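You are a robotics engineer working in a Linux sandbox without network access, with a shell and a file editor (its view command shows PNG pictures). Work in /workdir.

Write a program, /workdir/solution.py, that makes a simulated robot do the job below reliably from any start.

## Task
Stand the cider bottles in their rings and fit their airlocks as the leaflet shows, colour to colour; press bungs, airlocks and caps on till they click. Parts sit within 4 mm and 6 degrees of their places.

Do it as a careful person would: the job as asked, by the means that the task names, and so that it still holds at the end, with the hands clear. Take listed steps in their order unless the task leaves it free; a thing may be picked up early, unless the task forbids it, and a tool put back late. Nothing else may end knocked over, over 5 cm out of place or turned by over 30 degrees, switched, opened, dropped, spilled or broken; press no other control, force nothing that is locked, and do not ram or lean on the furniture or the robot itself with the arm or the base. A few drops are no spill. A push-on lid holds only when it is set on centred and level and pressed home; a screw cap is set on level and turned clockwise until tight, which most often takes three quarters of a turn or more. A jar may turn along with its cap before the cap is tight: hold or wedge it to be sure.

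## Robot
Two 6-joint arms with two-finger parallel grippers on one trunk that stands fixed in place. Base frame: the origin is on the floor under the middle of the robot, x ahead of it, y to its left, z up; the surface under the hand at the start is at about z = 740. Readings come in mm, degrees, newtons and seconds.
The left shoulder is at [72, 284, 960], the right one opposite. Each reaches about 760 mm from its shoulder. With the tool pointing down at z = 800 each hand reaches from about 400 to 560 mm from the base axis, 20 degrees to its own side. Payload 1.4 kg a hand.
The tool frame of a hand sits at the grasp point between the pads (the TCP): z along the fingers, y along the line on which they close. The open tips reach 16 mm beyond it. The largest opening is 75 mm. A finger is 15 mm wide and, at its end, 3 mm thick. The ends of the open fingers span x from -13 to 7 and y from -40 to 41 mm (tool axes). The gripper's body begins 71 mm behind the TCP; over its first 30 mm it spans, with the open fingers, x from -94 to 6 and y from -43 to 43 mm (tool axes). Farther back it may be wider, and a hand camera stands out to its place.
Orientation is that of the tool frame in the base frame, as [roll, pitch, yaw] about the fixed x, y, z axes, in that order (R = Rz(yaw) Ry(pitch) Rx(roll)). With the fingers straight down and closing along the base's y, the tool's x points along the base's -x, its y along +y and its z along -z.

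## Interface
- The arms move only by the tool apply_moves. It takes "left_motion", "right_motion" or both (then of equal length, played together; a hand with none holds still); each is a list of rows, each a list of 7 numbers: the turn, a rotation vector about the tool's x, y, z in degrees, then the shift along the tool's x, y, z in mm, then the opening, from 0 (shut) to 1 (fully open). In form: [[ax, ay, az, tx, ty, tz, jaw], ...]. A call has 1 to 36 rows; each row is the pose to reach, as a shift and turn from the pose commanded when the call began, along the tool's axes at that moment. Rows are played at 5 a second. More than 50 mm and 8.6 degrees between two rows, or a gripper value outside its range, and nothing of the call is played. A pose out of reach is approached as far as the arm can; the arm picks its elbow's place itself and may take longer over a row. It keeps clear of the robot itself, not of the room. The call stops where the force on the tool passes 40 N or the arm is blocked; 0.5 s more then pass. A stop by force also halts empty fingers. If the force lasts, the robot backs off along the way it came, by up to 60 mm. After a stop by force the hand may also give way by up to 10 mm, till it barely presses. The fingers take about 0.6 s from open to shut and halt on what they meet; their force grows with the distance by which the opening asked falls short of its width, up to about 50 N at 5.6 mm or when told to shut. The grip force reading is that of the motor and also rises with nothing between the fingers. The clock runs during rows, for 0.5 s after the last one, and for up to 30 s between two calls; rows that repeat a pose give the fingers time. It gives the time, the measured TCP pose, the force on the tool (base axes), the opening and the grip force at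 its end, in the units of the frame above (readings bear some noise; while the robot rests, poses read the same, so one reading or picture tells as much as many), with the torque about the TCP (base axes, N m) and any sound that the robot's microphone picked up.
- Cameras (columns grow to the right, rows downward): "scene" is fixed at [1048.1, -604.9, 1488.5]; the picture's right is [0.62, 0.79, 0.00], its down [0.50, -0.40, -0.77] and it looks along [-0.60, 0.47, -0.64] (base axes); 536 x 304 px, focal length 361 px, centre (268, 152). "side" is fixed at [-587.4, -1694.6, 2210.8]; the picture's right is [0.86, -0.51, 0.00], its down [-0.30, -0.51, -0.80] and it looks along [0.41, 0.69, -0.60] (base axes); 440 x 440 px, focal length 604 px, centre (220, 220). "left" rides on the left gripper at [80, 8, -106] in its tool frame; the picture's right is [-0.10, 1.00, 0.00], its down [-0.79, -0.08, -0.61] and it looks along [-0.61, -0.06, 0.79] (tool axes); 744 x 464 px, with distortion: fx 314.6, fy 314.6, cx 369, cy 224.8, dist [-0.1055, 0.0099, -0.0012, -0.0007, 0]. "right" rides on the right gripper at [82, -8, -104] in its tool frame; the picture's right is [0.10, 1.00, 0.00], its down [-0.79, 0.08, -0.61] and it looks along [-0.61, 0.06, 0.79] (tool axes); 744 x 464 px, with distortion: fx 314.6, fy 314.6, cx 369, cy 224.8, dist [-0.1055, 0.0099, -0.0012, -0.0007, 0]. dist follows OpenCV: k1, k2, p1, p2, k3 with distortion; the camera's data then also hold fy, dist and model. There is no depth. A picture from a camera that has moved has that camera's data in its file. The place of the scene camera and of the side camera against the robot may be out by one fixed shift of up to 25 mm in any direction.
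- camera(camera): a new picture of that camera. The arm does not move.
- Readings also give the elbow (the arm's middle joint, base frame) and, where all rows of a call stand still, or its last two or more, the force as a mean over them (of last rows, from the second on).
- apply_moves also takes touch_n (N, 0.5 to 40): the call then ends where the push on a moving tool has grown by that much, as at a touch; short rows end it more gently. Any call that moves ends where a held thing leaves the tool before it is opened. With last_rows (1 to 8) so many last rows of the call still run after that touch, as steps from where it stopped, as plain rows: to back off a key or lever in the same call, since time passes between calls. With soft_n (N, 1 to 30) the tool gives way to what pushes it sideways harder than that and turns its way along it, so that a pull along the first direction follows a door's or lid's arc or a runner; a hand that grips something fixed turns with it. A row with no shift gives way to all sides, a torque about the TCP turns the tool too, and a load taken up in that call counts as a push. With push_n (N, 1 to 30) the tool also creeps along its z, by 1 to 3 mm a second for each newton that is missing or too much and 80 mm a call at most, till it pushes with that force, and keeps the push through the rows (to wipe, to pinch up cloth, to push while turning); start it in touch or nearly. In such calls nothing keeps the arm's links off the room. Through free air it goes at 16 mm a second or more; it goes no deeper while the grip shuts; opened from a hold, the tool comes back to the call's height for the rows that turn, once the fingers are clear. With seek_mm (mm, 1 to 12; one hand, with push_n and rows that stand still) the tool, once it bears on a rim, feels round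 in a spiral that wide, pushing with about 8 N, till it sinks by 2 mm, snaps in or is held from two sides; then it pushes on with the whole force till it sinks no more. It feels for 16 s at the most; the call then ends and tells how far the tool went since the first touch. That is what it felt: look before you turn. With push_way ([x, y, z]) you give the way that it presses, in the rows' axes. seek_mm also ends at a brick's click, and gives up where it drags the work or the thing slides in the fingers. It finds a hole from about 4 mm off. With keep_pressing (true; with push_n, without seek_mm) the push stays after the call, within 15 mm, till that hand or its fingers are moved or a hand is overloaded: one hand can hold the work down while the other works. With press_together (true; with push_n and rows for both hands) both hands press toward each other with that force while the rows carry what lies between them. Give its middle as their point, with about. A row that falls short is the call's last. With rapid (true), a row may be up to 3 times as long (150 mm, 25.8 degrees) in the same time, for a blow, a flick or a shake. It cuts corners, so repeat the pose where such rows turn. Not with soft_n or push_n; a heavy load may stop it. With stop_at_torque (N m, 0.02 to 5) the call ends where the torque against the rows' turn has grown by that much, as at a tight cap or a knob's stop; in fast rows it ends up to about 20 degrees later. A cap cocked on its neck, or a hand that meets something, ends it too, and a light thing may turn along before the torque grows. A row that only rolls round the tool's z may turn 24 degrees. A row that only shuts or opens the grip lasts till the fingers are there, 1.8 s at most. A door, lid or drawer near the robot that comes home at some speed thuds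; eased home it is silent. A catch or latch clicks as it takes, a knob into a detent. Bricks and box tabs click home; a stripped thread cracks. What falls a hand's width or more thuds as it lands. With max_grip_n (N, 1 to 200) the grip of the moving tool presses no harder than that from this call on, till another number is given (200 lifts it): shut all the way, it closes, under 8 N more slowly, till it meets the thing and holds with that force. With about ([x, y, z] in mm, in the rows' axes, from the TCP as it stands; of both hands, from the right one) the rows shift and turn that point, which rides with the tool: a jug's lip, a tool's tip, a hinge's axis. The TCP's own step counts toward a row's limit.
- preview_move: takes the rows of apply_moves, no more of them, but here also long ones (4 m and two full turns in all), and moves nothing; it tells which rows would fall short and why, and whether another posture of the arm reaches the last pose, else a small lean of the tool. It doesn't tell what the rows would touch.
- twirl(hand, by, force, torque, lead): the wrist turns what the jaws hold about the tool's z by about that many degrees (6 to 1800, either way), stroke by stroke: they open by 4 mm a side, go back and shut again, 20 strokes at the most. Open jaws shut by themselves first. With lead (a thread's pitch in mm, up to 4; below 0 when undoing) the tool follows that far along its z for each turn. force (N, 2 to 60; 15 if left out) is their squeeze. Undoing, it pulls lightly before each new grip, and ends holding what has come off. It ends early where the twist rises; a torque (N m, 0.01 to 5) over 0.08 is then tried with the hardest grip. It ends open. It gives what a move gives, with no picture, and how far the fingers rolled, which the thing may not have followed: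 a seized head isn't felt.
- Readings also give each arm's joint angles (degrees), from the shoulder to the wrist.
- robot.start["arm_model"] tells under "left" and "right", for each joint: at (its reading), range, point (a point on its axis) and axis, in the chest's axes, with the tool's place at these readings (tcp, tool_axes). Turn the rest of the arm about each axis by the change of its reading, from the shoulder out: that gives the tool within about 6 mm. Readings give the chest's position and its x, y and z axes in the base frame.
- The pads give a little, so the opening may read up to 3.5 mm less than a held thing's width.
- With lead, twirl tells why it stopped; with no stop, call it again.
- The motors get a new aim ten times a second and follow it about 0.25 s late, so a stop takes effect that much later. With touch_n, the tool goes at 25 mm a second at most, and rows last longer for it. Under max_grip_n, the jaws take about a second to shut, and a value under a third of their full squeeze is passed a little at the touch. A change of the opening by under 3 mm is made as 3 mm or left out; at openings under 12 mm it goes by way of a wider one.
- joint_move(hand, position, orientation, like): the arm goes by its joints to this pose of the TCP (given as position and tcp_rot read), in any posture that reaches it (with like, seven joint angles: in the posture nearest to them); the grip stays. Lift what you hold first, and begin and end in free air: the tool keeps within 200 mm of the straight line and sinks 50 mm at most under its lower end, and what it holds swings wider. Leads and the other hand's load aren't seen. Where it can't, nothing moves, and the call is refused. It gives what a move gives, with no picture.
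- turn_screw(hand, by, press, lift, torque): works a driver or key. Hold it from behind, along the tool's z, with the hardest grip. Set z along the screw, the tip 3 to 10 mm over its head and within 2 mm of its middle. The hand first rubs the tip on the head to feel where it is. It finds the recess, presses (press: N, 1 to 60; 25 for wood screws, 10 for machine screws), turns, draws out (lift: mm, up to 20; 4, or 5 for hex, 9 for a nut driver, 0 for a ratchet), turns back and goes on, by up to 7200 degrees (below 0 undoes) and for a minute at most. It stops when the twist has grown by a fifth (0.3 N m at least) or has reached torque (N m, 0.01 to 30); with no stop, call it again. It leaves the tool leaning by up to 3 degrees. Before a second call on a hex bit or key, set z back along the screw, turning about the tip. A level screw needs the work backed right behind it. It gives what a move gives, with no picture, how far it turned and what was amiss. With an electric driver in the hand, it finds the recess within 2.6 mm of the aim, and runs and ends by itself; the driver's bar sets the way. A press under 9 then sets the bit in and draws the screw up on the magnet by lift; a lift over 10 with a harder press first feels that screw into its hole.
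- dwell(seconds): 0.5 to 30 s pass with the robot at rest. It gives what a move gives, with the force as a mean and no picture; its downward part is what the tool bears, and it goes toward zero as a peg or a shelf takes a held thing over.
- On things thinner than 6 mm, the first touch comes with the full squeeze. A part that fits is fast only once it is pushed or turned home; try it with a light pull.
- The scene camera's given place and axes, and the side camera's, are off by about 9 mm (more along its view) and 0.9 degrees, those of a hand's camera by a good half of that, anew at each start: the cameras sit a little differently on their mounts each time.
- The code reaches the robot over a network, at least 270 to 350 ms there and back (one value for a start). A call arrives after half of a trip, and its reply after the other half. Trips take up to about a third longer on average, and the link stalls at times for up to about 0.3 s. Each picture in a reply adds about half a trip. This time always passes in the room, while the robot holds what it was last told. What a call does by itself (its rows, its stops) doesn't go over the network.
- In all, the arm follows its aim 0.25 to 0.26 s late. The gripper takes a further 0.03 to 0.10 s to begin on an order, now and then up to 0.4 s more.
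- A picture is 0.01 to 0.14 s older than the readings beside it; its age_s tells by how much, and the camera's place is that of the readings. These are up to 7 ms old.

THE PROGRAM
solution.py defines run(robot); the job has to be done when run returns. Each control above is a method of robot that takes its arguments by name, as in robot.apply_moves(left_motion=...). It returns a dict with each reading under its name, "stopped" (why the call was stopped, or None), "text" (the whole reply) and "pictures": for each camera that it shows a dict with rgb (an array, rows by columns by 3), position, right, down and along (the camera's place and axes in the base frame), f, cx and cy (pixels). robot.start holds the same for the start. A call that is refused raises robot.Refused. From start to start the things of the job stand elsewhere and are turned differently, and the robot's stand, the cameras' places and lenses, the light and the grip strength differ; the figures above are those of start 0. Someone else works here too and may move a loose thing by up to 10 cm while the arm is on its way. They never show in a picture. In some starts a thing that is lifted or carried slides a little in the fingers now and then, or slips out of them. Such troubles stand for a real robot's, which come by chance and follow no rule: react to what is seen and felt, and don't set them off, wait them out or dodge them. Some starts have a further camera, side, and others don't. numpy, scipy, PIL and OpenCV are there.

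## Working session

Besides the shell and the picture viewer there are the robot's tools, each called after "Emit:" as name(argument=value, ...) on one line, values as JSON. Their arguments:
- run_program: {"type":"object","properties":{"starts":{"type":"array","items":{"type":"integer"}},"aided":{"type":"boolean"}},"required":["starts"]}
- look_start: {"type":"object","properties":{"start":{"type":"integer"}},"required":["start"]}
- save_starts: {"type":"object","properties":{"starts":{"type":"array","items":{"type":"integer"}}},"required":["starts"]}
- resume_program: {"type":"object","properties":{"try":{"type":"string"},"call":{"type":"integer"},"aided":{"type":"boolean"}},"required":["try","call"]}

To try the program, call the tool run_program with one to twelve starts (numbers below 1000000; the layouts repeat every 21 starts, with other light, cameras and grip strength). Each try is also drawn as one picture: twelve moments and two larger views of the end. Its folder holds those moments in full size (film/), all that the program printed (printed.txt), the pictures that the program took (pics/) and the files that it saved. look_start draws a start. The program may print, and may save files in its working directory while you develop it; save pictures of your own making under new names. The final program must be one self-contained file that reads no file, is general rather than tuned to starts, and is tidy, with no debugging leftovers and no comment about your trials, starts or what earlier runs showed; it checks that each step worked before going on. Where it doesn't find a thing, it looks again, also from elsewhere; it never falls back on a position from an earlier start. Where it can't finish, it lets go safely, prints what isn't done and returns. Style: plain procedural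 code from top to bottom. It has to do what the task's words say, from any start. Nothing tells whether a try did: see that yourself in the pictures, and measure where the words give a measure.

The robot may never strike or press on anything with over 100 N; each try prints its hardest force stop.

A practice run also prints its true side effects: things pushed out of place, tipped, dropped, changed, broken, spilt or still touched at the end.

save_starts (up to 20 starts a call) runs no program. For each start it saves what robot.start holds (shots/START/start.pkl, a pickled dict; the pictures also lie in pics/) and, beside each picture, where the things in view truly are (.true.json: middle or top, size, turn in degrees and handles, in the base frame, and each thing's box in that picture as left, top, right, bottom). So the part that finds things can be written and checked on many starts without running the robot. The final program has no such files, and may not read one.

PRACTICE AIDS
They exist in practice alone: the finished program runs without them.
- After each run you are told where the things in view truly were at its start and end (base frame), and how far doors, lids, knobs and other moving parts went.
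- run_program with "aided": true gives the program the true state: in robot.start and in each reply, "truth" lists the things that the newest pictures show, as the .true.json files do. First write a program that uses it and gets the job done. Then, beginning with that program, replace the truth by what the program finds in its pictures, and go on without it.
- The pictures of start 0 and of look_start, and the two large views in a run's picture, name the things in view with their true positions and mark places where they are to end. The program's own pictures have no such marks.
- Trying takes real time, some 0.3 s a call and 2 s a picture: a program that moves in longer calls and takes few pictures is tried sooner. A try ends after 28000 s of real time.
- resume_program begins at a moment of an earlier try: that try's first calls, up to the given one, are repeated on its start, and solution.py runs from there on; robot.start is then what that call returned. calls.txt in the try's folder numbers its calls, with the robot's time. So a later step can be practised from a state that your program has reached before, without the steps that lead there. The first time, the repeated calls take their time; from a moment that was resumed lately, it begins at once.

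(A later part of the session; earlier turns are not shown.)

Emit:
run_program(starts=[528312,967362,453304,326213,891030,814969,129341,511269,165022], aided=true)

```text
start 528312: the program ran to its end; ended at 1112 s after 584 calls; force stops 0; side effects: none; picture: runs/061_start528312/film.png
truly, at the start (base frame, mm): red trial bottle middle [386.0, 257.0, 812.0], turned -85.0 degrees; airlock float middle [710.0, -216.0, 762.0], turned -72.0 degrees; green trial bottle middle [644.0, -39.0, 812.0], turned -142.0 degrees; airlock float middle [437.0, -245.0, 762.0], turned -77.0 degrees; blue trial bottle middle [624.0, 81.0, 812.0], turned -90.0 degrees; airlock float middle [697.0, -117.0, 762.0], turned -122.0 degrees; red bung middle [720.0, -417.0, 753.0], turned -53.0 degrees; red airlock middle [590.0, -154.0, 757.0], turned -4.0 degrees; red airlock cap middle [329.0, -166.0, 747.0], turned -23.0 degrees; green bung middle [652.0, -175.0, 753.0], turned -172.0 degrees; green airlock middle [536.0, -448.0, 757.0], turned 6.0 degrees; green airlock cap middle [492.0, -462.0, 747.0], turned -111.0 degrees; blue bung middle [418.0, -416.0, 753.0], turned -42.0 degrees; blue airlock middle [415.0, -548.0, 757.0], turned 32.0 degrees; blue airlock cap middle [379.0, -92.0, 747.0], turned -53.0 degrees; airlock rack middle [610.0, -350.0, 755.0], turned -90.0 degrees
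truly, at the end (base frame, mm): red trial bottle middle [500.0, 49.0, 832.0], turned -107.0 degrees; airlock float middle [500.0, -50.0, 959.0], turned -48.0 degrees; green trial bottle middle [500.0, -50.0, 832.0], turned -136.0 degrees; airlock float middle [499.0, -150.0, 959.0], turned -66.0 degrees; blue trial bottle middle [500.0, -150.0, 832.0], turned -95.0 degrees; airlock float middle [501.0, 50.0, 959.0], turned -133.0 degrees; red bung middle [500.0, 49.0, 906.0], turned 4.0 degrees; red airlock middle [500.0, 49.0, 944.0], turned -110.0 degrees; red airlock cap middle [500.0, 49.0, 983.0], turned 7.0 degrees; green bung middle [500.0, -50.0, 906.0], turned -166.0 degrees; green airlock middle [500.0, -50.0, 944.0], turned -96.0 degrees; green airlock cap middle [500.0, -50.0, 983.0], turned -60.0 degrees; blue bung middle [500.0, -150.0, 906.0], turned -5.0 degrees; blue airlock middle [500.0, -150.0, 944.0], turned -154.0 degrees; blue airlock cap middle [500.0, -150.0, 983.0], turned -67.0 degrees
red airlock: it has moved
All three bottles are fitted.
calls 584 pics 133 t 1112 cpu 69

start 967362: the program ran to its end; ended at 1333 s after 677 calls; force stops 0; side effects: none; picture: runs/061_start967362/film.png
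truly, at the start (base frame, mm): red trial bottle middle [401.0, 384.0, 812.0], turned 25.0 degrees; airlock float middle [664.0, -67.0, 762.0], turned -143.0 degrees; green trial bottle middle [539.0, 309.0, 812.0], turned 108.0 degrees; airlock float middle [518.0, -112.0, 762.0], turned -142.0 degrees; blue trial bottle middle [390.0, 160.0, 812.0], turned -61.0 degrees; airlock float middle [276.0, -287.0, 762.0], turned -173.0 degrees; red bung middle [569.0, -361.0, 753.0], turned 17.0 degrees; red airlock middle [515.0, -422.0, 757.0], turned -15.0 degrees; red airlock cap middle [748.0, -91.0, 747.0], turned -9.0 degrees; green bung middle [464.0, -206.0, 753.0], turned 49.0 degrees; green airlock middle [587.0, 106.0, 757.0], turned -54.0 degrees; green airlock cap middle [589.0, -9.0, 747.0], turned 171.0 degrees; blue bung middle [630.0, -332.0, 753.0], turned 129.0 degrees; blue airlock middle [428.0, -434.0, 757.0], turned -48.0 degrees; blue airlock cap middle [378.0, -227.0, 747.0], turned -43.0 degrees; airlock rack middle [610.0, -200.0, 755.0], turned -90.0 degrees
truly, at the end (base frame, mm): red trial bottle middle [500.0, 200.0, 832.0], turned 0.0 degrees; airlock float middle [501.0, 200.0, 959.0], turned -95.0 degrees; green trial bottle middle [499.0, 100.0, 832.0], turned 82.0 degrees; airlock float middle [498.0, 100.0, 959.0], turned -143.0 degrees; blue trial bottle middle [501.0, 1.0, 832.0], turned -81.0 degrees; red bung middle [500.0, 200.0, 906.0], turned 93.0 degrees; red airlock middle [500.0, 200.0, 944.0], turned -161.0 degrees; red airlock cap middle [500.0, 200.0, 983.0], turned 57.0 degrees; green bung middle [499.0, 100.0, 906.0], turned 78.0 degrees; green airlock middle [499.0, 100.0, 944.0], turned -120.0 degrees; green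 airlock cap middle [499.0, 100.0, 983.0], turned -129.0 degrees; blue bung middle [501.0, 1.0, 906.0], turned 165.0 degrees; blue airlock middle [501.0, 1.0, 944.0], turned -143.0 degrees; blue airlock cap middle [501.0, 1.0, 983.0], turned -18.0 degrees
All three bottles are fitted.
calls 677 pics 150 t 1333 cpu 113

start 453304: the program ran to its end; ended at 1260 s after 671 calls; force stops 0; side effects: none; picture: runs/061_start453304/film.png
truly, at the start (base frame, mm): red trial bottle middle [348.0, 501.0, 812.0], turned 9.0 degrees; airlock float middle [498.0, -273.0, 762.0], turned -152.0 degrees; green trial bottle middle [624.0, 633.0, 812.0], turned -71.0 degrees; airlock float middle [566.0, -27.0, 762.0], turned -78.0 degrees; blue trial bottle middle [404.0, 318.0, 812.0], turned 80.0 degrees; airlock float middle [677.0, 190.0, 762.0], turned -31.0 degrees; red bung middle [536.0, -145.0, 753.0], turned 51.0 degrees; red airlock middle [344.0, 147.0, 757.0], turned -27.0 degrees; red airlock cap middle [602.0, 209.0, 747.0], turned 49.0 degrees; green bung middle [658.0, -212.0, 753.0], turned -32.0 degrees; green airlock middle [721.0, -47.0, 757.0], turned 86.0 degrees; green airlock cap middle [513.0, 52.0, 747.0], turned 76.0 degrees; blue bung middle [388.0, -103.0, 753.0], turned 89.0 degrees; blue airlock middle [424.0, -222.0, 757.0], turned -141.0 degrees; blue airlock cap middle [383.0, 95.0, 747.0], turned 146.0 degrees
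truly, at the end (base frame, mm): red trial bottle middle [499.0, 400.0, 832.0], turned -14.0 degrees; airlock float middle [498.0, 198.0, 959.0], turned -106.0 degrees; green trial bottle middle [501.0, 299.0, 832.0], turned -52.0 degrees; airlock float middle [498.0, 298.0, 959.0], turned -55.0 degrees; blue trial bottle middle [499.0, 199.0, 832.0], turned 64.0 degrees; airlock float middle [498.0, 399.0, 959.0], turned -8.0 degrees; red bung middle [499.0, 400.0, 906.0], turned 77.0 degrees; red airlock middle [499.0, 400.0, 944.0], turned -135.0 degrees; red airlock cap middle [499.0, 400.0, 983.0], turned 73.0 degrees; green bung middle [501.0, 299.0, 906.0], turned 52.0 degrees; green airlock middle [501.0, 299.0, 944.0], turned 146.0 degrees; green airlock cap middle [501.0, 299.0, 983.0], turned 105.0 degrees; blue bung middle [499.0, 199.0, 906.0], turned 128.0 degrees; blue airlock middle [499.0, 199.0, 944.0], turned 179.0 degrees; blue airlock cap middle [499.0, 199.0, 983.0], turned 167.0 degrees
All three bottles are fitted.
calls 671 pics 150 t 1260 cpu 100

start 326213: the program ran to its end; ended at 1196 s after 623 calls; force stops 0; side effects: none; picture: runs/061_start326213/film.png
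truly, at the start (base frame, mm): red trial bottle middle [477.0, 330.0, 812.0], turned 156.0 degrees; airlock float middle [706.0, -69.0, 762.0], turned 98.0 degrees; green trial bottle middle [364.0, 179.0, 812.0], turned 60.0 degrees; airlock float middle [637.0, 36.0, 762.0], turned -93.0 degrees; blue trial bottle middle [616.0, 133.0, 812.0], turned -61.0 degrees; airlock float middle [279.0, -333.0, 762.0], turned 175.0 degrees; red bung middle [635.0, -102.0, 753.0], turned 169.0 degrees; red airlock middle [568.0, -406.0, 757.0], turned 13.0 degrees; red airlock cap middle [309.0, -57.0, 747.0], turned -40.0 degrees; green bung middle [681.0, -489.0, 753.0], turned -74.0 degrees; green airlock middle [447.0, -449.0, 757.0], turned 19.0 degrees; green airlock cap middle [367.0, -346.0, 747.0], turned -127.0 degrees; blue bung middle [490.0, -554.0, 753.0], turned 2.0 degrees; blue airlock middle [374.0, -353.0, 771.0], turned 130.0 degrees; blue airlock cap middle [350.0, 70.0, 747.0], turned 81.0 degrees; airlock rack middle [613.0, -329.0, 755.0], turned -86.0 degrees
truly, at the end (base frame, mm): red trial bottle middle [500.0, 100.0, 832.0], turned 126.0 degrees; airlock float middle [502.0, 101.0, 959.0], turned 96.0 degrees; green trial bottle middle [501.0, 0.0, 832.0], turned 47.0 degrees; airlock float middle [502.0, 1.0, 959.0], turned -52.0 degrees; blue trial bottle middle [500.0, -100.0, 832.0], turned -87.0 degrees; airlock float middle [500.0, -100.0, 959.0], turned -156.0 degrees; red bung middle [500.0, 100.0, 906.0], turned 171.0 degrees; red airlock middle [500.0, 100.0, 944.0], turned 152.0 degrees; red airlock cap middle [500.0, 100.0, 983.0], turned -17.0 degrees; green bung middle [501.0, 0.0, 906.0], turned -33.0 degrees; green airlock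 middle [501.0, 0.0, 944.0], turned -110.0 degrees; green airlock cap middle [501.0, 0.0, 983.0], turned -82.0 degrees; blue bung middle [500.0, -100.0, 906.0], turned 56.0 degrees; blue airlock middle [500.0, -100.0, 944.0], turned -143.0 degrees; blue airlock cap middle [500.0, -100.0, 983.0], turned 52.0 degrees
red cap: it has moved
All three bottles are fitted.
calls 623 pics 142 t 1196 cpu 84

start 891030: the program ran to its end; ended at 1252 s after 634 calls; force stops 0; side effects: none; picture: runs/061_start891030/film.png
truly, at the start (base frame, mm): red trial bottle middle [316.0, 210.0, 812.0], turned -42.0 degrees; airlock float middle [316.0, -224.0, 762.0], turned 169.0 degrees; green trial bottle middle [641.0, -34.0, 812.0], turned 47.0 degrees; airlock float middle [488.0, -501.0, 762.0], turned 174.0 degrees; blue trial bottle middle [628.0, 107.0, 812.0], turned 46.0 degrees; airlock float middle [739.0, -301.0, 762.0], turned -62.0 degrees; red bung middle [262.0, -297.0, 753.0], turned -41.0 degrees; red airlock middle [524.0, -539.0, 757.0], turned 75.0 degrees; red airlock cap middle [336.0, -394.0, 747.0], turned -163.0 degrees; green bung middle [321.0, -492.0, 753.0], turned -78.0 degrees; green airlock middle [522.0, -249.0, 757.0], turned -110.0 degrees; green airlock cap middle [495.0, -595.0, 747.0], turned 54.0 degrees; blue bung middle [532.0, -426.0, 753.0], turned -126.0 degrees; blue airlock middle [599.0, -146.0, 757.0], turned -10.0 degrees; blue airlock cap middle [463.0, -331.0, 747.0], turned 29.0 degrees; airlock rack middle [610.0, -350.0, 755.0], turned -90.0 degrees
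truly, at the end (base frame, mm): red trial bottle middle [499.0, 50.0, 832.0], turned -67.0 degrees; airlock float middle [503.0, -150.0, 959.0], turned 151.0 degrees; green trial bottle middle [498.0, -50.0, 832.0], turned 52.0 degrees; airlock float middle [498.0, -51.0, 959.0], turned -130.0 degrees; blue trial bottle middle [502.0, -151.0, 832.0], turned 28.0 degrees; airlock float middle [499.0, 51.0, 959.0], turned 8.0 degrees; red bung middle [499.0, 50.0, 906.0], turned -13.0 degrees; red airlock middle [499.0, 50.0, 944.0], turned 20.0 degrees; red airlock cap middle [499.0, 50.0, 983.0], turned -175.0 degrees; green bung middle [498.0, -50.0, 906.0], turned -11.0 degrees; green airlock middle [498.0, -50.0, 944.0], turned 85.0 degrees; green airlock cap middle [498.0, -50.0, 983.0], turned 117.0 degrees; blue bung middle [502.0, -151.0, 906.0], turned -94.0 degrees; blue airlock middle [502.0, -151.0, 944.0], turned -148.0 degrees; blue airlock cap middle [502.0, -151.0, 983.0], turned 52.0 degrees
green cap: it has moved
red cap: it slipped from the fingers
red cap: it slipped from the fingers
All three bottles are fitted.
calls 634 pics 146 t 1252 cpu 84

start 814969: the program ran to its end; ended at 1260 s after 664 calls; force stops 0; side effects: none; picture: runs/061_start814969/film.png
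truly, at the start (base frame, mm): red trial bottle middle [383.0, 270.0, 812.0], turned 114.0 degrees; airlock float middle [385.0, 109.0, 762.0], turned 156.0 degrees; green trial bottle middle [633.0, 67.0, 812.0], turned -15.0 degrees; airlock float middle [437.0, -283.0, 762.0], turned 41.0 degrees; blue trial bottle middle [666.0, 365.0, 812.0], turned 40.0 degrees; airlock float middle [503.0, -267.0, 762.0], turned 58.0 degrees; red bung middle [576.0, -28.0, 753.0], turned -114.0 degrees; red airlock middle [452.0, -200.0, 757.0], turned -46.0 degrees; red airlock cap middle [372.0, -11.0, 747.0], turned -5.0 degrees; green bung middle [728.0, -132.0, 753.0], turned -27.0 degrees; green airlock middle [400.0, -365.0, 757.0], turned 130.0 degrees; green airlock cap middle [285.0, -328.0, 747.0], turned 9.0 degrees; blue bung middle [694.0, -278.0, 753.0], turned -174.0 degrees; blue airlock middle [339.0, -335.0, 757.0], turned -46.0 degrees; blue airlock cap middle [672.0, -54.0, 747.0], turned 130.0 degrees; airlock rack middle [610.0, -200.0, 755.0], turned -90.0 degrees
truly, at the end (base frame, mm): red trial bottle middle [499.0, 200.0, 832.0], turned 107.0 degrees; airlock float middle [498.0, 0.0, 959.0], turned 139.0 degrees; green trial bottle middle [500.0, 100.0, 832.0], turned -17.0 degrees; airlock float middle [501.0, 97.0, 959.0], turned 54.0 degrees; blue trial bottle middle [500.0, -1.0, 832.0], turned -1.0 degrees; airlock float middle [497.0, 198.0, 959.0], turned 98.0 degrees; red bung middle [499.0, 200.0, 906.0], turned -116.0 degrees; red airlock middle [499.0, 200.0, 944.0], turned -153.0 degrees; red airlock cap middle [499.0, 200.0, 983.0], turned 27.0 degrees; green bung middle [500.0, 100.0, 906.0], turned 34.0 degrees; green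 airlock middle [500.0, 100.0, 944.0], turned -136.0 degrees; green airlock cap middle [500.0, 100.0, 983.0], turned 55.0 degrees; blue bung middle [500.0, -1.0, 906.0], turned -135.0 degrees; blue airlock middle [500.0, -1.0, 944.0], turned -157.0 degrees; blue airlock cap middle [500.0, -1.0, 983.0], turned 146.0 degrees
blue airlock: it has moved
All three bottles are fitted.
calls 664 pics 144 t 1260 cpu 86

start 129341: the program ran to its end; ended at 1268 s after 677 calls; force stops 0; side effects: none; picture: runs/061_start129341/film.png
truly, at the start (base frame, mm): red trial bottle middle [652.0, 566.0, 812.0], turned 3.0 degrees; airlock float middle [710.0, 194.0, 762.0], turned 17.0 degrees; green trial bottle middle [315.0, 297.0, 812.0], turned -94.0 degrees; airlock float middle [415.0, 122.0, 762.0], turned -8.0 degrees; blue trial bottle middle [375.0, 572.0, 812.0], turned -60.0 degrees; airlock float middle [585.0, 269.0, 762.0], turned -3.0 degrees; red bung middle [609.0, -137.0, 753.0], turned -59.0 degrees; red airlock middle [635.0, 155.0, 757.0], turned -158.0 degrees; red airlock cap middle [327.0, 11.0, 747.0], turned 59.0 degrees; green bung middle [443.0, -168.0, 753.0], turned -64.0 degrees; green airlock middle [638.0, -220.0, 757.0], turned -63.0 degrees; green airlock cap middle [320.0, 140.0, 747.0], turned -121.0 degrees; blue bung middle [489.0, -104.0, 753.0], turned 65.0 degrees; blue airlock middle [409.0, 203.0, 757.0], turned -126.0 degrees; blue airlock cap middle [645.0, 331.0, 747.0], turned 136.0 degrees
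truly, at the end (base frame, mm): red trial bottle middle [501.0, 400.0, 832.0], turned -9.0 degrees; airlock float middle [499.0, 400.0, 959.0], turned 39.0 degrees; green trial bottle middle [499.0, 300.0, 832.0], turned -73.0 degrees; airlock float middle [499.0, 201.0, 959.0], turned 5.0 degrees; blue trial bottle middle [498.0, 201.0, 832.0], turned -117.0 degrees; airlock float middle [497.0, 300.0, 959.0], turned 8.0 degrees; red bung middle [501.0, 400.0, 906.0], turned -10.0 degrees; red airlock middle [501.0, 400.0, 944.0], turned -167.0 degrees; red airlock cap middle [501.0, 400.0, 983.0], turned 119.0 degrees; green bung middle [499.0, 300.0, 906.0], turned -17.0 degrees; green airlock middle [499.0, 300.0, 944.0], turned -168.0 degrees; green airlock cap middle [499.0, 300.0, 983.0], turned -83.0 degrees; blue bung middle [498.0, 201.0, 906.0], turned 87.0 degrees; blue airlock middle [498.0, 201.0, 944.0], turned 155.0 degrees; blue airlock cap middle [498.0, 201.0, 983.0], turned 121.0 degrees
blue airlock: it has moved
All three bottles are fitted.
calls 677 pics 152 t 1267 cpu 103

start 511269: the program ran to its end; ended at 1366 s after 702 calls; force stops 0; side effects: none; picture: runs/061_start511269/film.png
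truly, at the start (base frame, mm): red trial bottle middle [318.0, 293.0, 812.0], turned 141.0 degrees; airlock float middle [376.0, -337.0, 762.0], turned -30.0 degrees; green trial bottle middle [598.0, 430.0, 812.0], turned -20.0 degrees; airlock float middle [379.0, 189.0, 762.0], turned -4.0 degrees; blue trial bottle middle [440.0, 383.0, 812.0], turned 132.0 degrees; airlock float middle [368.0, -383.0, 762.0], turned 164.0 degrees; red bung middle [713.0, -319.0, 753.0], turned -15.0 degrees; red airlock middle [475.0, -441.0, 757.0], turned -128.0 degrees; red airlock cap middle [547.0, -342.0, 747.0], turned -136.0 degrees; green bung middle [625.0, -393.0, 753.0], turned 76.0 degrees; green airlock middle [637.0, 56.0, 757.0], turned 70.0 degrees; green airlock cap middle [314.0, -169.0, 747.0], turned -105.0 degrees; blue bung middle [369.0, -33.0, 753.0], turned -147.0 degrees; blue airlock middle [707.0, -170.0, 757.0], turned -88.0 degrees; blue airlock cap middle [666.0, -63.0, 747.0], turned -104.0 degrees
truly, at the end (base frame, mm): red trial bottle middle [501.0, 200.0, 832.0], turned 151.0 degrees; airlock float middle [502.0, -2.0, 959.0], turned -51.0 degrees; green trial bottle middle [499.0, 100.0, 832.0], turned -58.0 degrees; airlock float middle [500.0, 201.0, 959.0], turned 3.0 degrees; blue trial bottle middle [501.0, 0.0, 832.0], turned 85.0 degrees; airlock float middle [499.0, 100.0, 959.0], turned -148.0 degrees; red bung middle [501.0, 200.0, 906.0], turned 62.0 degrees; red airlock middle [501.0, 200.0, 944.0], turned 165.0 degrees; red airlock cap middle [501.0, 200.0, 983.0], turned -53.0 degrees; green bung middle [499.0, 100.0, 906.0], turned 128.0 degrees; green airlock middle [499.0, 100.0, 944.0], turned 137.0 degrees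; green airlock cap middle [499.0, 100.0, 983.0], turned -67.0 degrees; blue bung middle [501.0, 0.0, 906.0], turned -153.0 degrees; blue airlock middle [501.0, 0.0, 944.0], turned 135.0 degrees; blue airlock cap middle [501.0, 0.0, 983.0], turned -122.0 degrees
white float: it is barely in reach
blue cap: it has moved
All three bottles are fitted.
calls 702 pics 153 t 1366 cpu 115

start 165022: the program ran to its end; ended at 1673 s after 828 calls; force stops 0; side effects: none; picture: runs/061_start165022/film.png
truly, at the start (base frame, mm): red trial bottle middle [329.0, 678.0, 812.0], turned 75.0 degrees; airlock float middle [726.0, 338.0, 762.0], turned -26.0 degrees; green trial bottle middle [-4.0, 742.0, 812.0], turned 27.0 degrees; airlock float middle [488.0, 293.0, 762.0], turned 170.0 degrees; blue trial bottle middle [74.0, 649.0, 812.0], turned -171.0 degrees; airlock float middle [388.0, 488.0, 762.0], turned -143.0 degrees; red bung middle [565.0, 44.0, 753.0], turned 175.0 degrees; red airlock middle [415.0, 274.0, 757.0], turned -98.0 degrees; red airlock cap middle [762.0, 189.0, 747.0], turned 41.0 degrees; green bung middle [542.0, 524.0, 753.0], turned 126.0 degrees; green airlock middle [520.0, 426.0, 757.0], turned 73.0 degrees; green airlock cap middle [508.0, 204.0, 747.0], turned 159.0 degrees; blue bung middle [418.0, 106.0, 753.0], turned -105.0 degrees; blue airlock middle [488.0, 600.0, 758.0], turned 126.0 degrees; blue airlock cap middle [484.0, 545.0, 747.0], turned 132.0 degrees
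truly, at the end (base frame, mm): red trial bottle middle [247.0, 529.0, 832.0], turned 66.0 degrees; airlock float middle [247.0, 529.0, 959.0], turned 51.0 degrees; green trial bottle middle [317.0, 460.0, 832.0], turned -40.0 degrees; airlock float middle [316.0, 460.0, 959.0], turned -157.0 degrees; blue trial bottle middle [388.0, 389.0, 832.0], turned 120.0 degrees; airlock float middle [387.0, 389.0, 959.0], turned 133.0 degrees; red bung middle [247.0, 529.0, 906.0], turned -107.0 degrees; red airlock middle [247.0, 529.0, 944.0], turned -127.0 degrees; red airlock cap middle [247.0, 529.0, 983.0], turned 100.0 degrees; green bung middle [317.0, 460.0, 906.0], turned 133.0 degrees; green airlock middle [317.0, 460.0, 944.0], turned 176.0 degrees; green airlock cap middle [118.0, 660.0, 747.0], turned 86.0 degrees; blue bung middle [388.0, 389.0, 906.0], turned -58.0 degrees; blue airlock middle [388.0, 389.0, 944.0], turned -154.0 degrees; blue airlock cap middle [388.0, 389.0, 983.0], turned 107.0 degrees
green airlock: it has moved
green airlock: it slipped from the fingers
white float: it does not go in
white float: no free way
green cap: it slipped from the fingers
green cap: it has moved
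green cap: it has moved
green cap: it has moved
green cap: it has moved
green cap: it has moved
green cap: it slipped from the fingers
Not fitted: green cap
calls 828 pics 194 t 1673 cpu 169
```

```bash
cd /workdir && cp final_055.py solution.py && grep -n "cap-g\|PRINT" runs/061_start165022/trace.txt | tail -75 | cut -d: -f2- | cut -c1-175
```

```text
311  606.9 PRINT green airlock: it has moved
323  634.5 PRINT green airlock: it slipped from the fingers
504  954.1 PRINT white float: it does not go in
577 1088.7 PRINT white float: no free way
695 1306.9 pick cap-g  ('l', [-12.0, 455.0, 761.0, -0.0, 16.0, 0.0], np.float64(40.0))
698 1313.6    look cap-g[1.00 n71 s0.8] est[507.4 201.3 747.2] t0 err[-0.6 -2.7  0.2] t0
700 1316.4    look cap-g[0.99 n80 s0.6] est[507.3 201.4 747.2] t0 err[-0.7 -2.6  0.2] t0
706 1325.9    look cap-g[0.94 n83 s0.6] est[508.  202.3 782. ] t0 err[-1.  -0.7  1. ] t0
707 1330.1 PRINT green cap: it slipped from the fingers
708 1331.8 search cap-g 
712 1338.8      open cap-g 0
712 1338.8    locate cap-g 0.95  est[504.5 228.3 746.5] t180 err[ 0.5 -2.7 -0.5] t180
712 1338.8 pick cap-g  ('l', [-9.0, 443.0, 757.0, -10.0, 52.0, 0.0], np.float64(40.0))
714 1347.5    look cap-g[0.97 n69 s2.4] est[504.6 228.5 746.5] t179 err[ 0.6 -2.5 -0.5] t180
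716 1350.2    look cap-g[0.99 n74 s1.8] est[504.6 227.9 746.6] t179 err[ 0.6 -3.1 -0.4] t180
720 1357.5    look cap-g[0.96 n76 s2.3] est[504.9 228.5 782.3] t179 err[-0.1 -2.5  0.3] t180
724 1379.8    look cap-g[0.91 n72 s1.4] est[ 76.9 647.9 786.8] t91 err[-4.1  0.9 -2.2] t90
729 1388.1 pick cap-g  ('l', [86.0, 351.0, 769.0, -79.0, -24.0, 0.0], np.float64(40.0))
733 1402.2    locate cap-g 0.74 
733 1402.2    locate cap-g None 
733 1402.2    look cap-g[0.74 n45 s1.6]
733 1402.2 PRINT green cap: it has moved
733 1402.2 pick cap-g  ('l', [84.0, 346.0, 757.0, -20.0, 52.0, 0.0], np.float64(40.0))
735 1410.8    look cap-g[0.96 n67 s1.3]
737 1413.6    look cap-g[0.95 n70 s1.3]
742 1422.2    look cap-g[0.95 n75 s1.4] est[101.1 653.8 781.1] t180 err[-1.9  2.8  0.1] t180
746 1442.4    look cap-g[0.91 n72 s1.1] est[378.1 144.3 785.6] t90 err[-1.9 -0.7  0.6] t90
750 1449.4 pick cap-g  ('l', [-27.0, 355.0, 769.0, -79.0, -20.0, 0.0], np.float64(40.0))
753 1462.2    locate cap-g 0.8  est[369.5 113.6 746.9] t180 err[-3.5 -5.4 -0.1] t180
753 1462.2    look cap-g[0.80 n49 s1.2] est[369.5 113.6 746.9] t180 err[-3.5 -5.4 -0.1] t180
753 1462.2 PRINT green cap: it has moved
753 1462.2 pick cap-g  ('l', [-31.0, 354.0, 757.0, 10.0, 52.0, 0.0], np.float64(40.0))
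755 1470.9    look cap-g[0.99 n69 s3.3] est[371.3 115.3 747.3] t179 err[-1.7 -3.7  0.3] t180
757 1473.6    look cap-g[0.97 n73 s2.3] est[371.9 116.3 747.4] t179 err[-1.1 -2.7  0.4] t180
761 1481.1    look cap-g[0.99 n78 s1.6] est[372.6 116.7 782.3] t180 err[-1.4 -4.3  1.3] t180
765 1504.1    look cap-g[0.92 n73 s1.5] est[ 42.8 648.  786.4] t91 err[-3.2 -0.  -1.6] t90
769 1511.5 pick cap-g  ('l', [92.0, 352.0, 769.0, -79.0, -20.0, 0.0], np.float64(40.0))
773 1524.5    locate cap-g 0.87 
773 1524.5    look cap-g[0.87 n53 s1.2]
773 1524.5 PRINT green cap: it has moved
773 1524.5 pick cap-g  ('l', [89.0, 348.0, 757.0, -31.0, 52.0, 0.0], np.float64(40.0))
775 1531.9    look cap-g[1.00 n71 s1.4]
777 1534.7    look cap-g[0.96 n70 s1.6]
783 1544.2    look cap-g[0.96 n76 s1.5] est[ 69.8 657.2 782.4] t180 err[-2.2  2.2  0.4] t180
786 1556.5    look cap-g[0.91 n72 s1.8] est[-21.4 650.3 784.8] t91 err[-3.4  0.3 -1.2] t89
790 1563.5 pick cap-g  ('l', [102.0, 363.0, 769.0, -79.0, -28.0, 0.0], np.float64(40.0))
793 1577.0    locate cap-g 0.95  est[  8.1 662.8 746.9] t180 err[-0.9  1.8 -0.1] t180
793 1577.0    look cap-g[0.95 n58 s1.1] est[  8.1 662.8 746.9] t180 err[-0.9  1.8 -0.1] t180
793 1577.0 PRINT green cap: it has moved
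793 1577.0 pick cap-g  ('l', [99.0, 360.0, 757.0, -31.0, 52.0, 0.0], np.float64(40.0))
795 1584.7    look cap-g[1.00 n70 s1.5] est[  7.1 663.2 746.9] t180 err[-1.9  2.2 -0.1] t180
797 1587.5    look cap-g[1.00 n74 s1.2] est[  8.  664.1 746.8] t180 err[-1.   3.1 -0.2] t180
801 1595.0    look cap-g[0.95 n74 s1.6] est[  8.6 664.  781.1] t180 err[-1.4  3.   0.1] t180
804 1606.2    look cap-g[0.91 n72 s1.3] est[ 77.9 648.1 785.6] t91 err[-3.1  0.1 -1.4] t90
808 1613.3 pick cap-g  ('l', [86.0, 351.0, 770.0, -79.0, -12.0, 0.0], np.float64(40.0))
812 1626.0    locate cap-g 0.85 
812 1626.0    look cap-g[0.85 n53 s2.2]
812 1626.0 PRINT green cap: it has moved
812 1626.0 pick cap-g  ('l', [84.0, 346.0, 757.0, -0.0, 52.0, 0.0], np.float64(40.0))
814 1633.9    look cap-g[1.00 n70 s1.7]
816 1636.6    look cap-g[0.99 n73 s1.8]
822 1646.4    look cap-g[0.95 n74 s2.2] est[100.6 655.1 782.8] t180 err[-2.4  3.1  0.8] t180
824 1657.9 PRINT green cap: it slipped from the fingers
828 1672.8 PRINT Not fitted: green cap
```

```bash
cd /workdir && cat stress_flip2.py; echo ------; cat stress_flip.py | head -50; echo ------; grep -l "cap-.*t180" runs/*/trace.txt | while read f; do echo $f $(grep -c "cap-.*t180" $f) $(tail -1 $f | cut -c1-80); done; grep -c "cap: it slipped" runs/0[3-6]*/printed.txt | grep -v ":0" | wc -l; ls runs/0[3-6]*/printed.txt | wc -l
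```

```text
# ======== practice only: turn each cap over and back, without fitting anything
_ends0 = ends_agree
def _right(thing):
    for _ in range(8):
        if thing.holder: attempt(lambda part: put_down(part.holder), thing)
        elif not thing.pose: return
        elif thing.pose[1][2, 2] > 0.75: return
        else: attempt(relay, thing)
def do_step(kind):
    global ends_agree
    for thing in [t for t in world.things if t.kind == "cap" and t.pose][:2]:
        ends_agree = lambda v, t, p: 0 if t is thing else _ends0(v, t, p); _say("STRESS flip")
        thing.pose = resting("cap", np.r_[thing.pose[0][:2], TABLE], 0, 180)
        _right(thing)
        ends_agree = _ends0; _say("STRESS flipped", _truth(thing)); n = thing.failures; thing.failures = 0
        if not thing.holder: forget(thing); attempt(seek, thing)
        _say("STRESS found", _truth(thing)); was = thing.pose and round(thing.pose[1][2, 2], 1)
        _right(thing)
        if thing.pose and not thing.holder: attempt(lambda t: look_at(middle_of(t), heading(middle_of(t) - nearest_arm(middle_of(t)).base), t), thing)
        print("FLIP", n, was, thing.failures, _truth(thing)[-12:])
    return False
_CAP[:] = [600, 30]
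------
# ======== practice only: turn each cap over, topple each bung
_done = set(); _rng = np.random.default_rng(1)
_advance0, _pick0, _ends0 = advance, pick, ends_agree
def advance(thing):
    global ends_agree
    if thing.kind == "cap" and thing.pose and thing.slot not in _done and len(_done) < 5:
        _done.add(thing.slot); ends_agree = lambda v, t, p: 0 if t is thing else _ends0(v, t, p); _say("STRESS flip")
        thing.pose = resting("cap", np.r_[thing.pose[0][:2], TABLE], 0, 180)
        for _ in range(5):
            if thing.holder: attempt(lambda part: put_down(part.holder), thing)
            elif not thing.pose or thing.pose[1][2, 2] > 0.75: break
            else: attempt(relay, thing)
        ends_agree = _ends0; thing.failures = 0; _say("STRESS flipped", _truth(thing))
        if not thing.holder: forget(thing)
        return
    return _advance0(thing)
def pick(thing, grasp):
    _pick0(thing, grasp)
    if thing.kind == "bung" and thing.slot not in _done:
        _done.add(thing.slot); arm = grasp.arm; p, R = tool_pose(arm)
        for k in range(60):
            goal = (p + 45 * Z, turn(Z * _rng.uniform(-40, 40)) @ R @ turn(Y * _rng.choice([-1, 1]) * (75 - k / 2)))
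            if room_at(arm, goal, 50) > 15 and freedom(joints_for(arm, goal[0][None], goal[1][None]))[0] > 5: break
        else: return
        _say("STRESS drop"); glide(arm, (p + 45 * Z, R)); glide(arm, goal); arm.load = None
        try: set_jaws(arm, 55); set_jaws(arm, 0)
        finally: arm.load = thing
        check_load(arm)
_CAP[:] = [1500, 30]
------
runs/038_start131883/trace.txt 17 1500 2516.7 pick cap-r ('l', [10.0, 346.0, 760.0, 0.0, 28.0, 0.0], np.float64(4
runs/038_start668193/trace.txt 1 791 1590.9 PRINT Not fitted: red cap
runs/039_start120707/trace.txt 1 942 2392.8 PRINT Not fitted: blue bung, red cap, green cap, blue cap, red airloc
runs/039_start150541/trace.txt 12 942 2110.9 PRINT Not fitted: blue cap
runs/039_start228623/trace.txt 28 936 1991.2 PRINT Not fitted: red cap, blue cap
runs/039_start466678/trace.txt 22 997 2144.7 PRINT Not fitted: blue cap
runs/039_start524271/trace.txt 15 910 1773.5 PRINT All three bottles are fitted.
runs/039_start564393/trace.txt 17 957 2096.7 PRINT All three bottles are fitted.
runs/039_start688532/trace.txt 15 1205 2335.0 PRINT All three bottles are fitted.
runs/039_start87463/trace.txt 32 942 2132.9 PRINT Not fitted: red cap
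runs/040_start120707/trace.txt 25 327 842.1 PRINT Not fitted: red bottle, green bottle, blue bottle, red bung, gr
runs/040_start150541/trace.txt 3 466 909.1 PRINT Not fitted: red bottle, green bottle, blue bottle, red bung, gr
runs/040_start228623/trace.txt 26 309 781.9 PRINT Not fitted: red bottle, green bottle, blue bottle, red bung, gr
runs/040_start466678/trace.txt 17 362 757.4 PRINT Not fitted: red bottle, green bottle, blue bottle, red bung, gr
runs/040_start758502/trace.txt 21 325 745.6 PRINT Not fitted: red bottle, green bottle, blue bottle, red bung, gr
runs/040_start87463/trace.txt 1 232 546.2 PRINT Not fitted: red bottle, green bottle, blue bottle, red bung, gr
runs/042_start371468/trace.txt 1 635 1218.7 PRINT All three bottles are fitted.
runs/044_start590090/trace.txt 3 593 1155.9 PRINT All three bottles are fitted.
runs/045_start571199/trace.txt 1 243 552.6 PRINT Not fitted: red bung, green bung, blue bung, red cap, green cap
runs/046_start814771/trace.txt 11 878 1908.1 PRINT All three bottles are fitted.
runs/046_start978274/trace.txt 18 951 1823.2 PRINT All three bottles are fitted.
runs/054_start229886/trace.txt 1 613 1163.9 PRINT All three bottles are fitted.
runs/055_start1007/trace.txt 1 623 1239.0 PRINT All three bottles are fitted.
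runs/061_start165022/trace.txt 17 828 1672.8 PRINT Not fitted: green cap
runs/061_start891030/trace.txt 4 634 1252.2 PRINT All three bottles are fitted.
15
198
```

```bash
cd /workdir && cat src/3_find.py | sed -n '1,343p' | grep -n "def \|FALLEN\|UPSIDE" ; grep -n "def resting_poses" -A32 src/3_find.py; grep -n "^def locate(" -A48 src/3_find.py
```

```text
11:def behind_leaflet(points):
18:def in_workspace(kind, point):
28:def paleness(view):
36:def seeds(view, thing, explained):
72:def resting_spread(kind):
78:def resting_poses(thing, seed, eye):
84:    leans += [180] * (begun and kind in UPSIDE_DOWN)
86:    for lean in FALLEN.get(kind, ()) if begun or kind == "airlock" else ():
97:def is_clear(thing, pose):
104:def middle_of(thing, pose=None):
109:def on_axis(thing, height):
113:def is_fallen_bottle(thing, pose):
117:def remember():
121:def restore(memory):
129:def candidates(view, thing, near=None):
131:    def may_be_at(point):
158:def track(view, thing, least=0.5):
167:def study(view, least=0.5):
176:def support(thing, views):
188:def locate(thing, views, near=None, least=LIKELY):
218:def locate_missing(views, least):
224:def refit(view, thing, poses, sigma, least, allowed=lambda pose: True):
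241:def swung(pose, pivot, lean):
246:def find_askew(view, thing):
254:def find_slid(view, thing):
256:    def facing(pose):
267:def find_better(view, thing):
280:def shows_float(view, bottle):
288:def find_leaflet(views):
314:def sketch(views, memory):
328:def map_table(views):
78:def resting_poses(thing, seed, eye):
79-    """Poses, with their spread, in which a thing seen here may rest; once work has begun it may have fallen."""
80-    kind, ground = thing.kind, np.r_[seed[:2], TRAY if thing.kind == "ring" else TABLE]
81-    begun, leans = world.table is not None, [0] * (kind != "airlock")
82-    if kind == "rack":
83-        return [(resting(kind, ground, yaw, 0), resting_spread(kind)) for yaw in range(0, 180, 12)]
84-    leans += [180] * (begun and kind in UPSIDE_DOWN)
85-    poses = [(resting(kind, ground, 0, lean), resting_spread("cap")) for lean in leans]
86-    for lean in FALLEN.get(kind, ()) if begun or kind == "airlock" else ():
87-        low = ground + (seed - eye) * [1, 1, 0] * (TABLE + RADIUS[kind] - seed[2]) / (seed - eye)[2]
88-        off_centre = {"airlock": 11, "bottle": -17}.get(kind, 0)
89-        spread = resting_spread(kind) if kind == "airlock" else [200, 200, 0.8, 2.5, 2.5, 30]
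90-        poses += [(resting(kind, low + level(yaw) * off_centre, yaw, lean), spread) for yaw in range(0, 360, 24)]
91-    if thing.propped:  # on the tray, the rack or another part
92-        rise = np.r_[(eye - seed) * 10 / (eye - seed)[2], 0 * X]
93-        return [(moved(pose, rise), np.maximum(spread, [0, 0, 9, 7, 7, 0])) for pose, spread in poses]
94-    return poses
95-
96-
97-def is_clear(thing, pose):
98-    """No other loose thing is known to be at this very place."""
99-    return all(other is thing or not other.pose or other.holder or other.kind == "ring"
100-               or norm(middle_of(other) - middle_of(thing, pose)) > (32 if other.kind == "bottle" else 16)
101-               for other in world.things)
102-
103-
104-def middle_of(thing, pose=None):
105-    p, R = pose or thing.pose
106-    return p + R[:, 2] * LENGTH.get(thing.kind, 30) / 2
107-
108-
109-def on_axis(thing, height):
110-    return thing.pose[0] + thing.pose[1][:, 2] * height
188:def locate(thing, views, near=None, least=LIKELY):
189-    """Find a thing afresh: of all poses that some picture suggests, take the one that most pictures bear out."""
190-    thing.pose = thing.holder = None
191-    for view in views:
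192-        place_camera(view)
193-        mark_hidden(view)
194-    memory, tried, best = remember(), [], (least, None, None)
195-    for view in views:
196-        place_camera(view)
197-        for match, pose, sigma in candidates(view, thing, near):
198-            if all(norm(match.pose[0] - p) > 5 for p in tried):
199-                tried.append(match.pose[0])
200-                assume(thing, pose, sigma)
201-                absorb(view, match)
202-                total = match.line.share * (match.score ** 2 - 0.3)
203-                total += support(thing, [other for other in views if other is not view])
204-                best = max(best, (total * (1 + 0.1 * thing.pose[1][2, 2]), remember(), match), key=lambda b: b[0])
205-                restore(memory)
206-                place_camera(view)
207-        if best[0] > 4:
208-            break
209-    restore(best[1] or memory)
210-    thing.ends_known = True
211-    if best[2] and world.table is not None and (thing.kind == "float" or is_fallen_bottle(thing, thing.pose)):
212-        thing.ends_known = any(track(view, thing) and ends_agree(view, thing, thing.pose) > 0 for view in views)
213-        if not thing.ends_known and thing.pose[1][2, 2] < -0.75:  # in doubt, a float that stands is the right way up
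214-            thing.pose = swung(thing.pose, middle_of(thing), 180 * Y)
215-    return best[2]
216-
217-
218-def locate_missing(views, least):
219-    for thing in world.things:
220-        if not thing.pose:
221-            locate(thing, views, least=least)
222-
223-
224-def refit(view, thing, poses, sigma, least, allowed=lambda pose: True):
225-    """Fit a thing from each of these poses and keep the best match, if its score is good enough."""
226-    memory, best = remember(), (least, None, None)
227-    for pose in poses:
228-        assume(thing, pose, sigma, thing.holder)
229-        match = fit(view, thing)
230-        if (match and match.score > best[0] and match.surprise < 4 and allowed(match.pose)
231-                and looks_right(view, thing, match)):
232-            absorb(view, match)
233-            best = match.score, remember(), match
234-        restore(memory)
235-        place_camera(view)
236-    restore(best[1] or memory)
```

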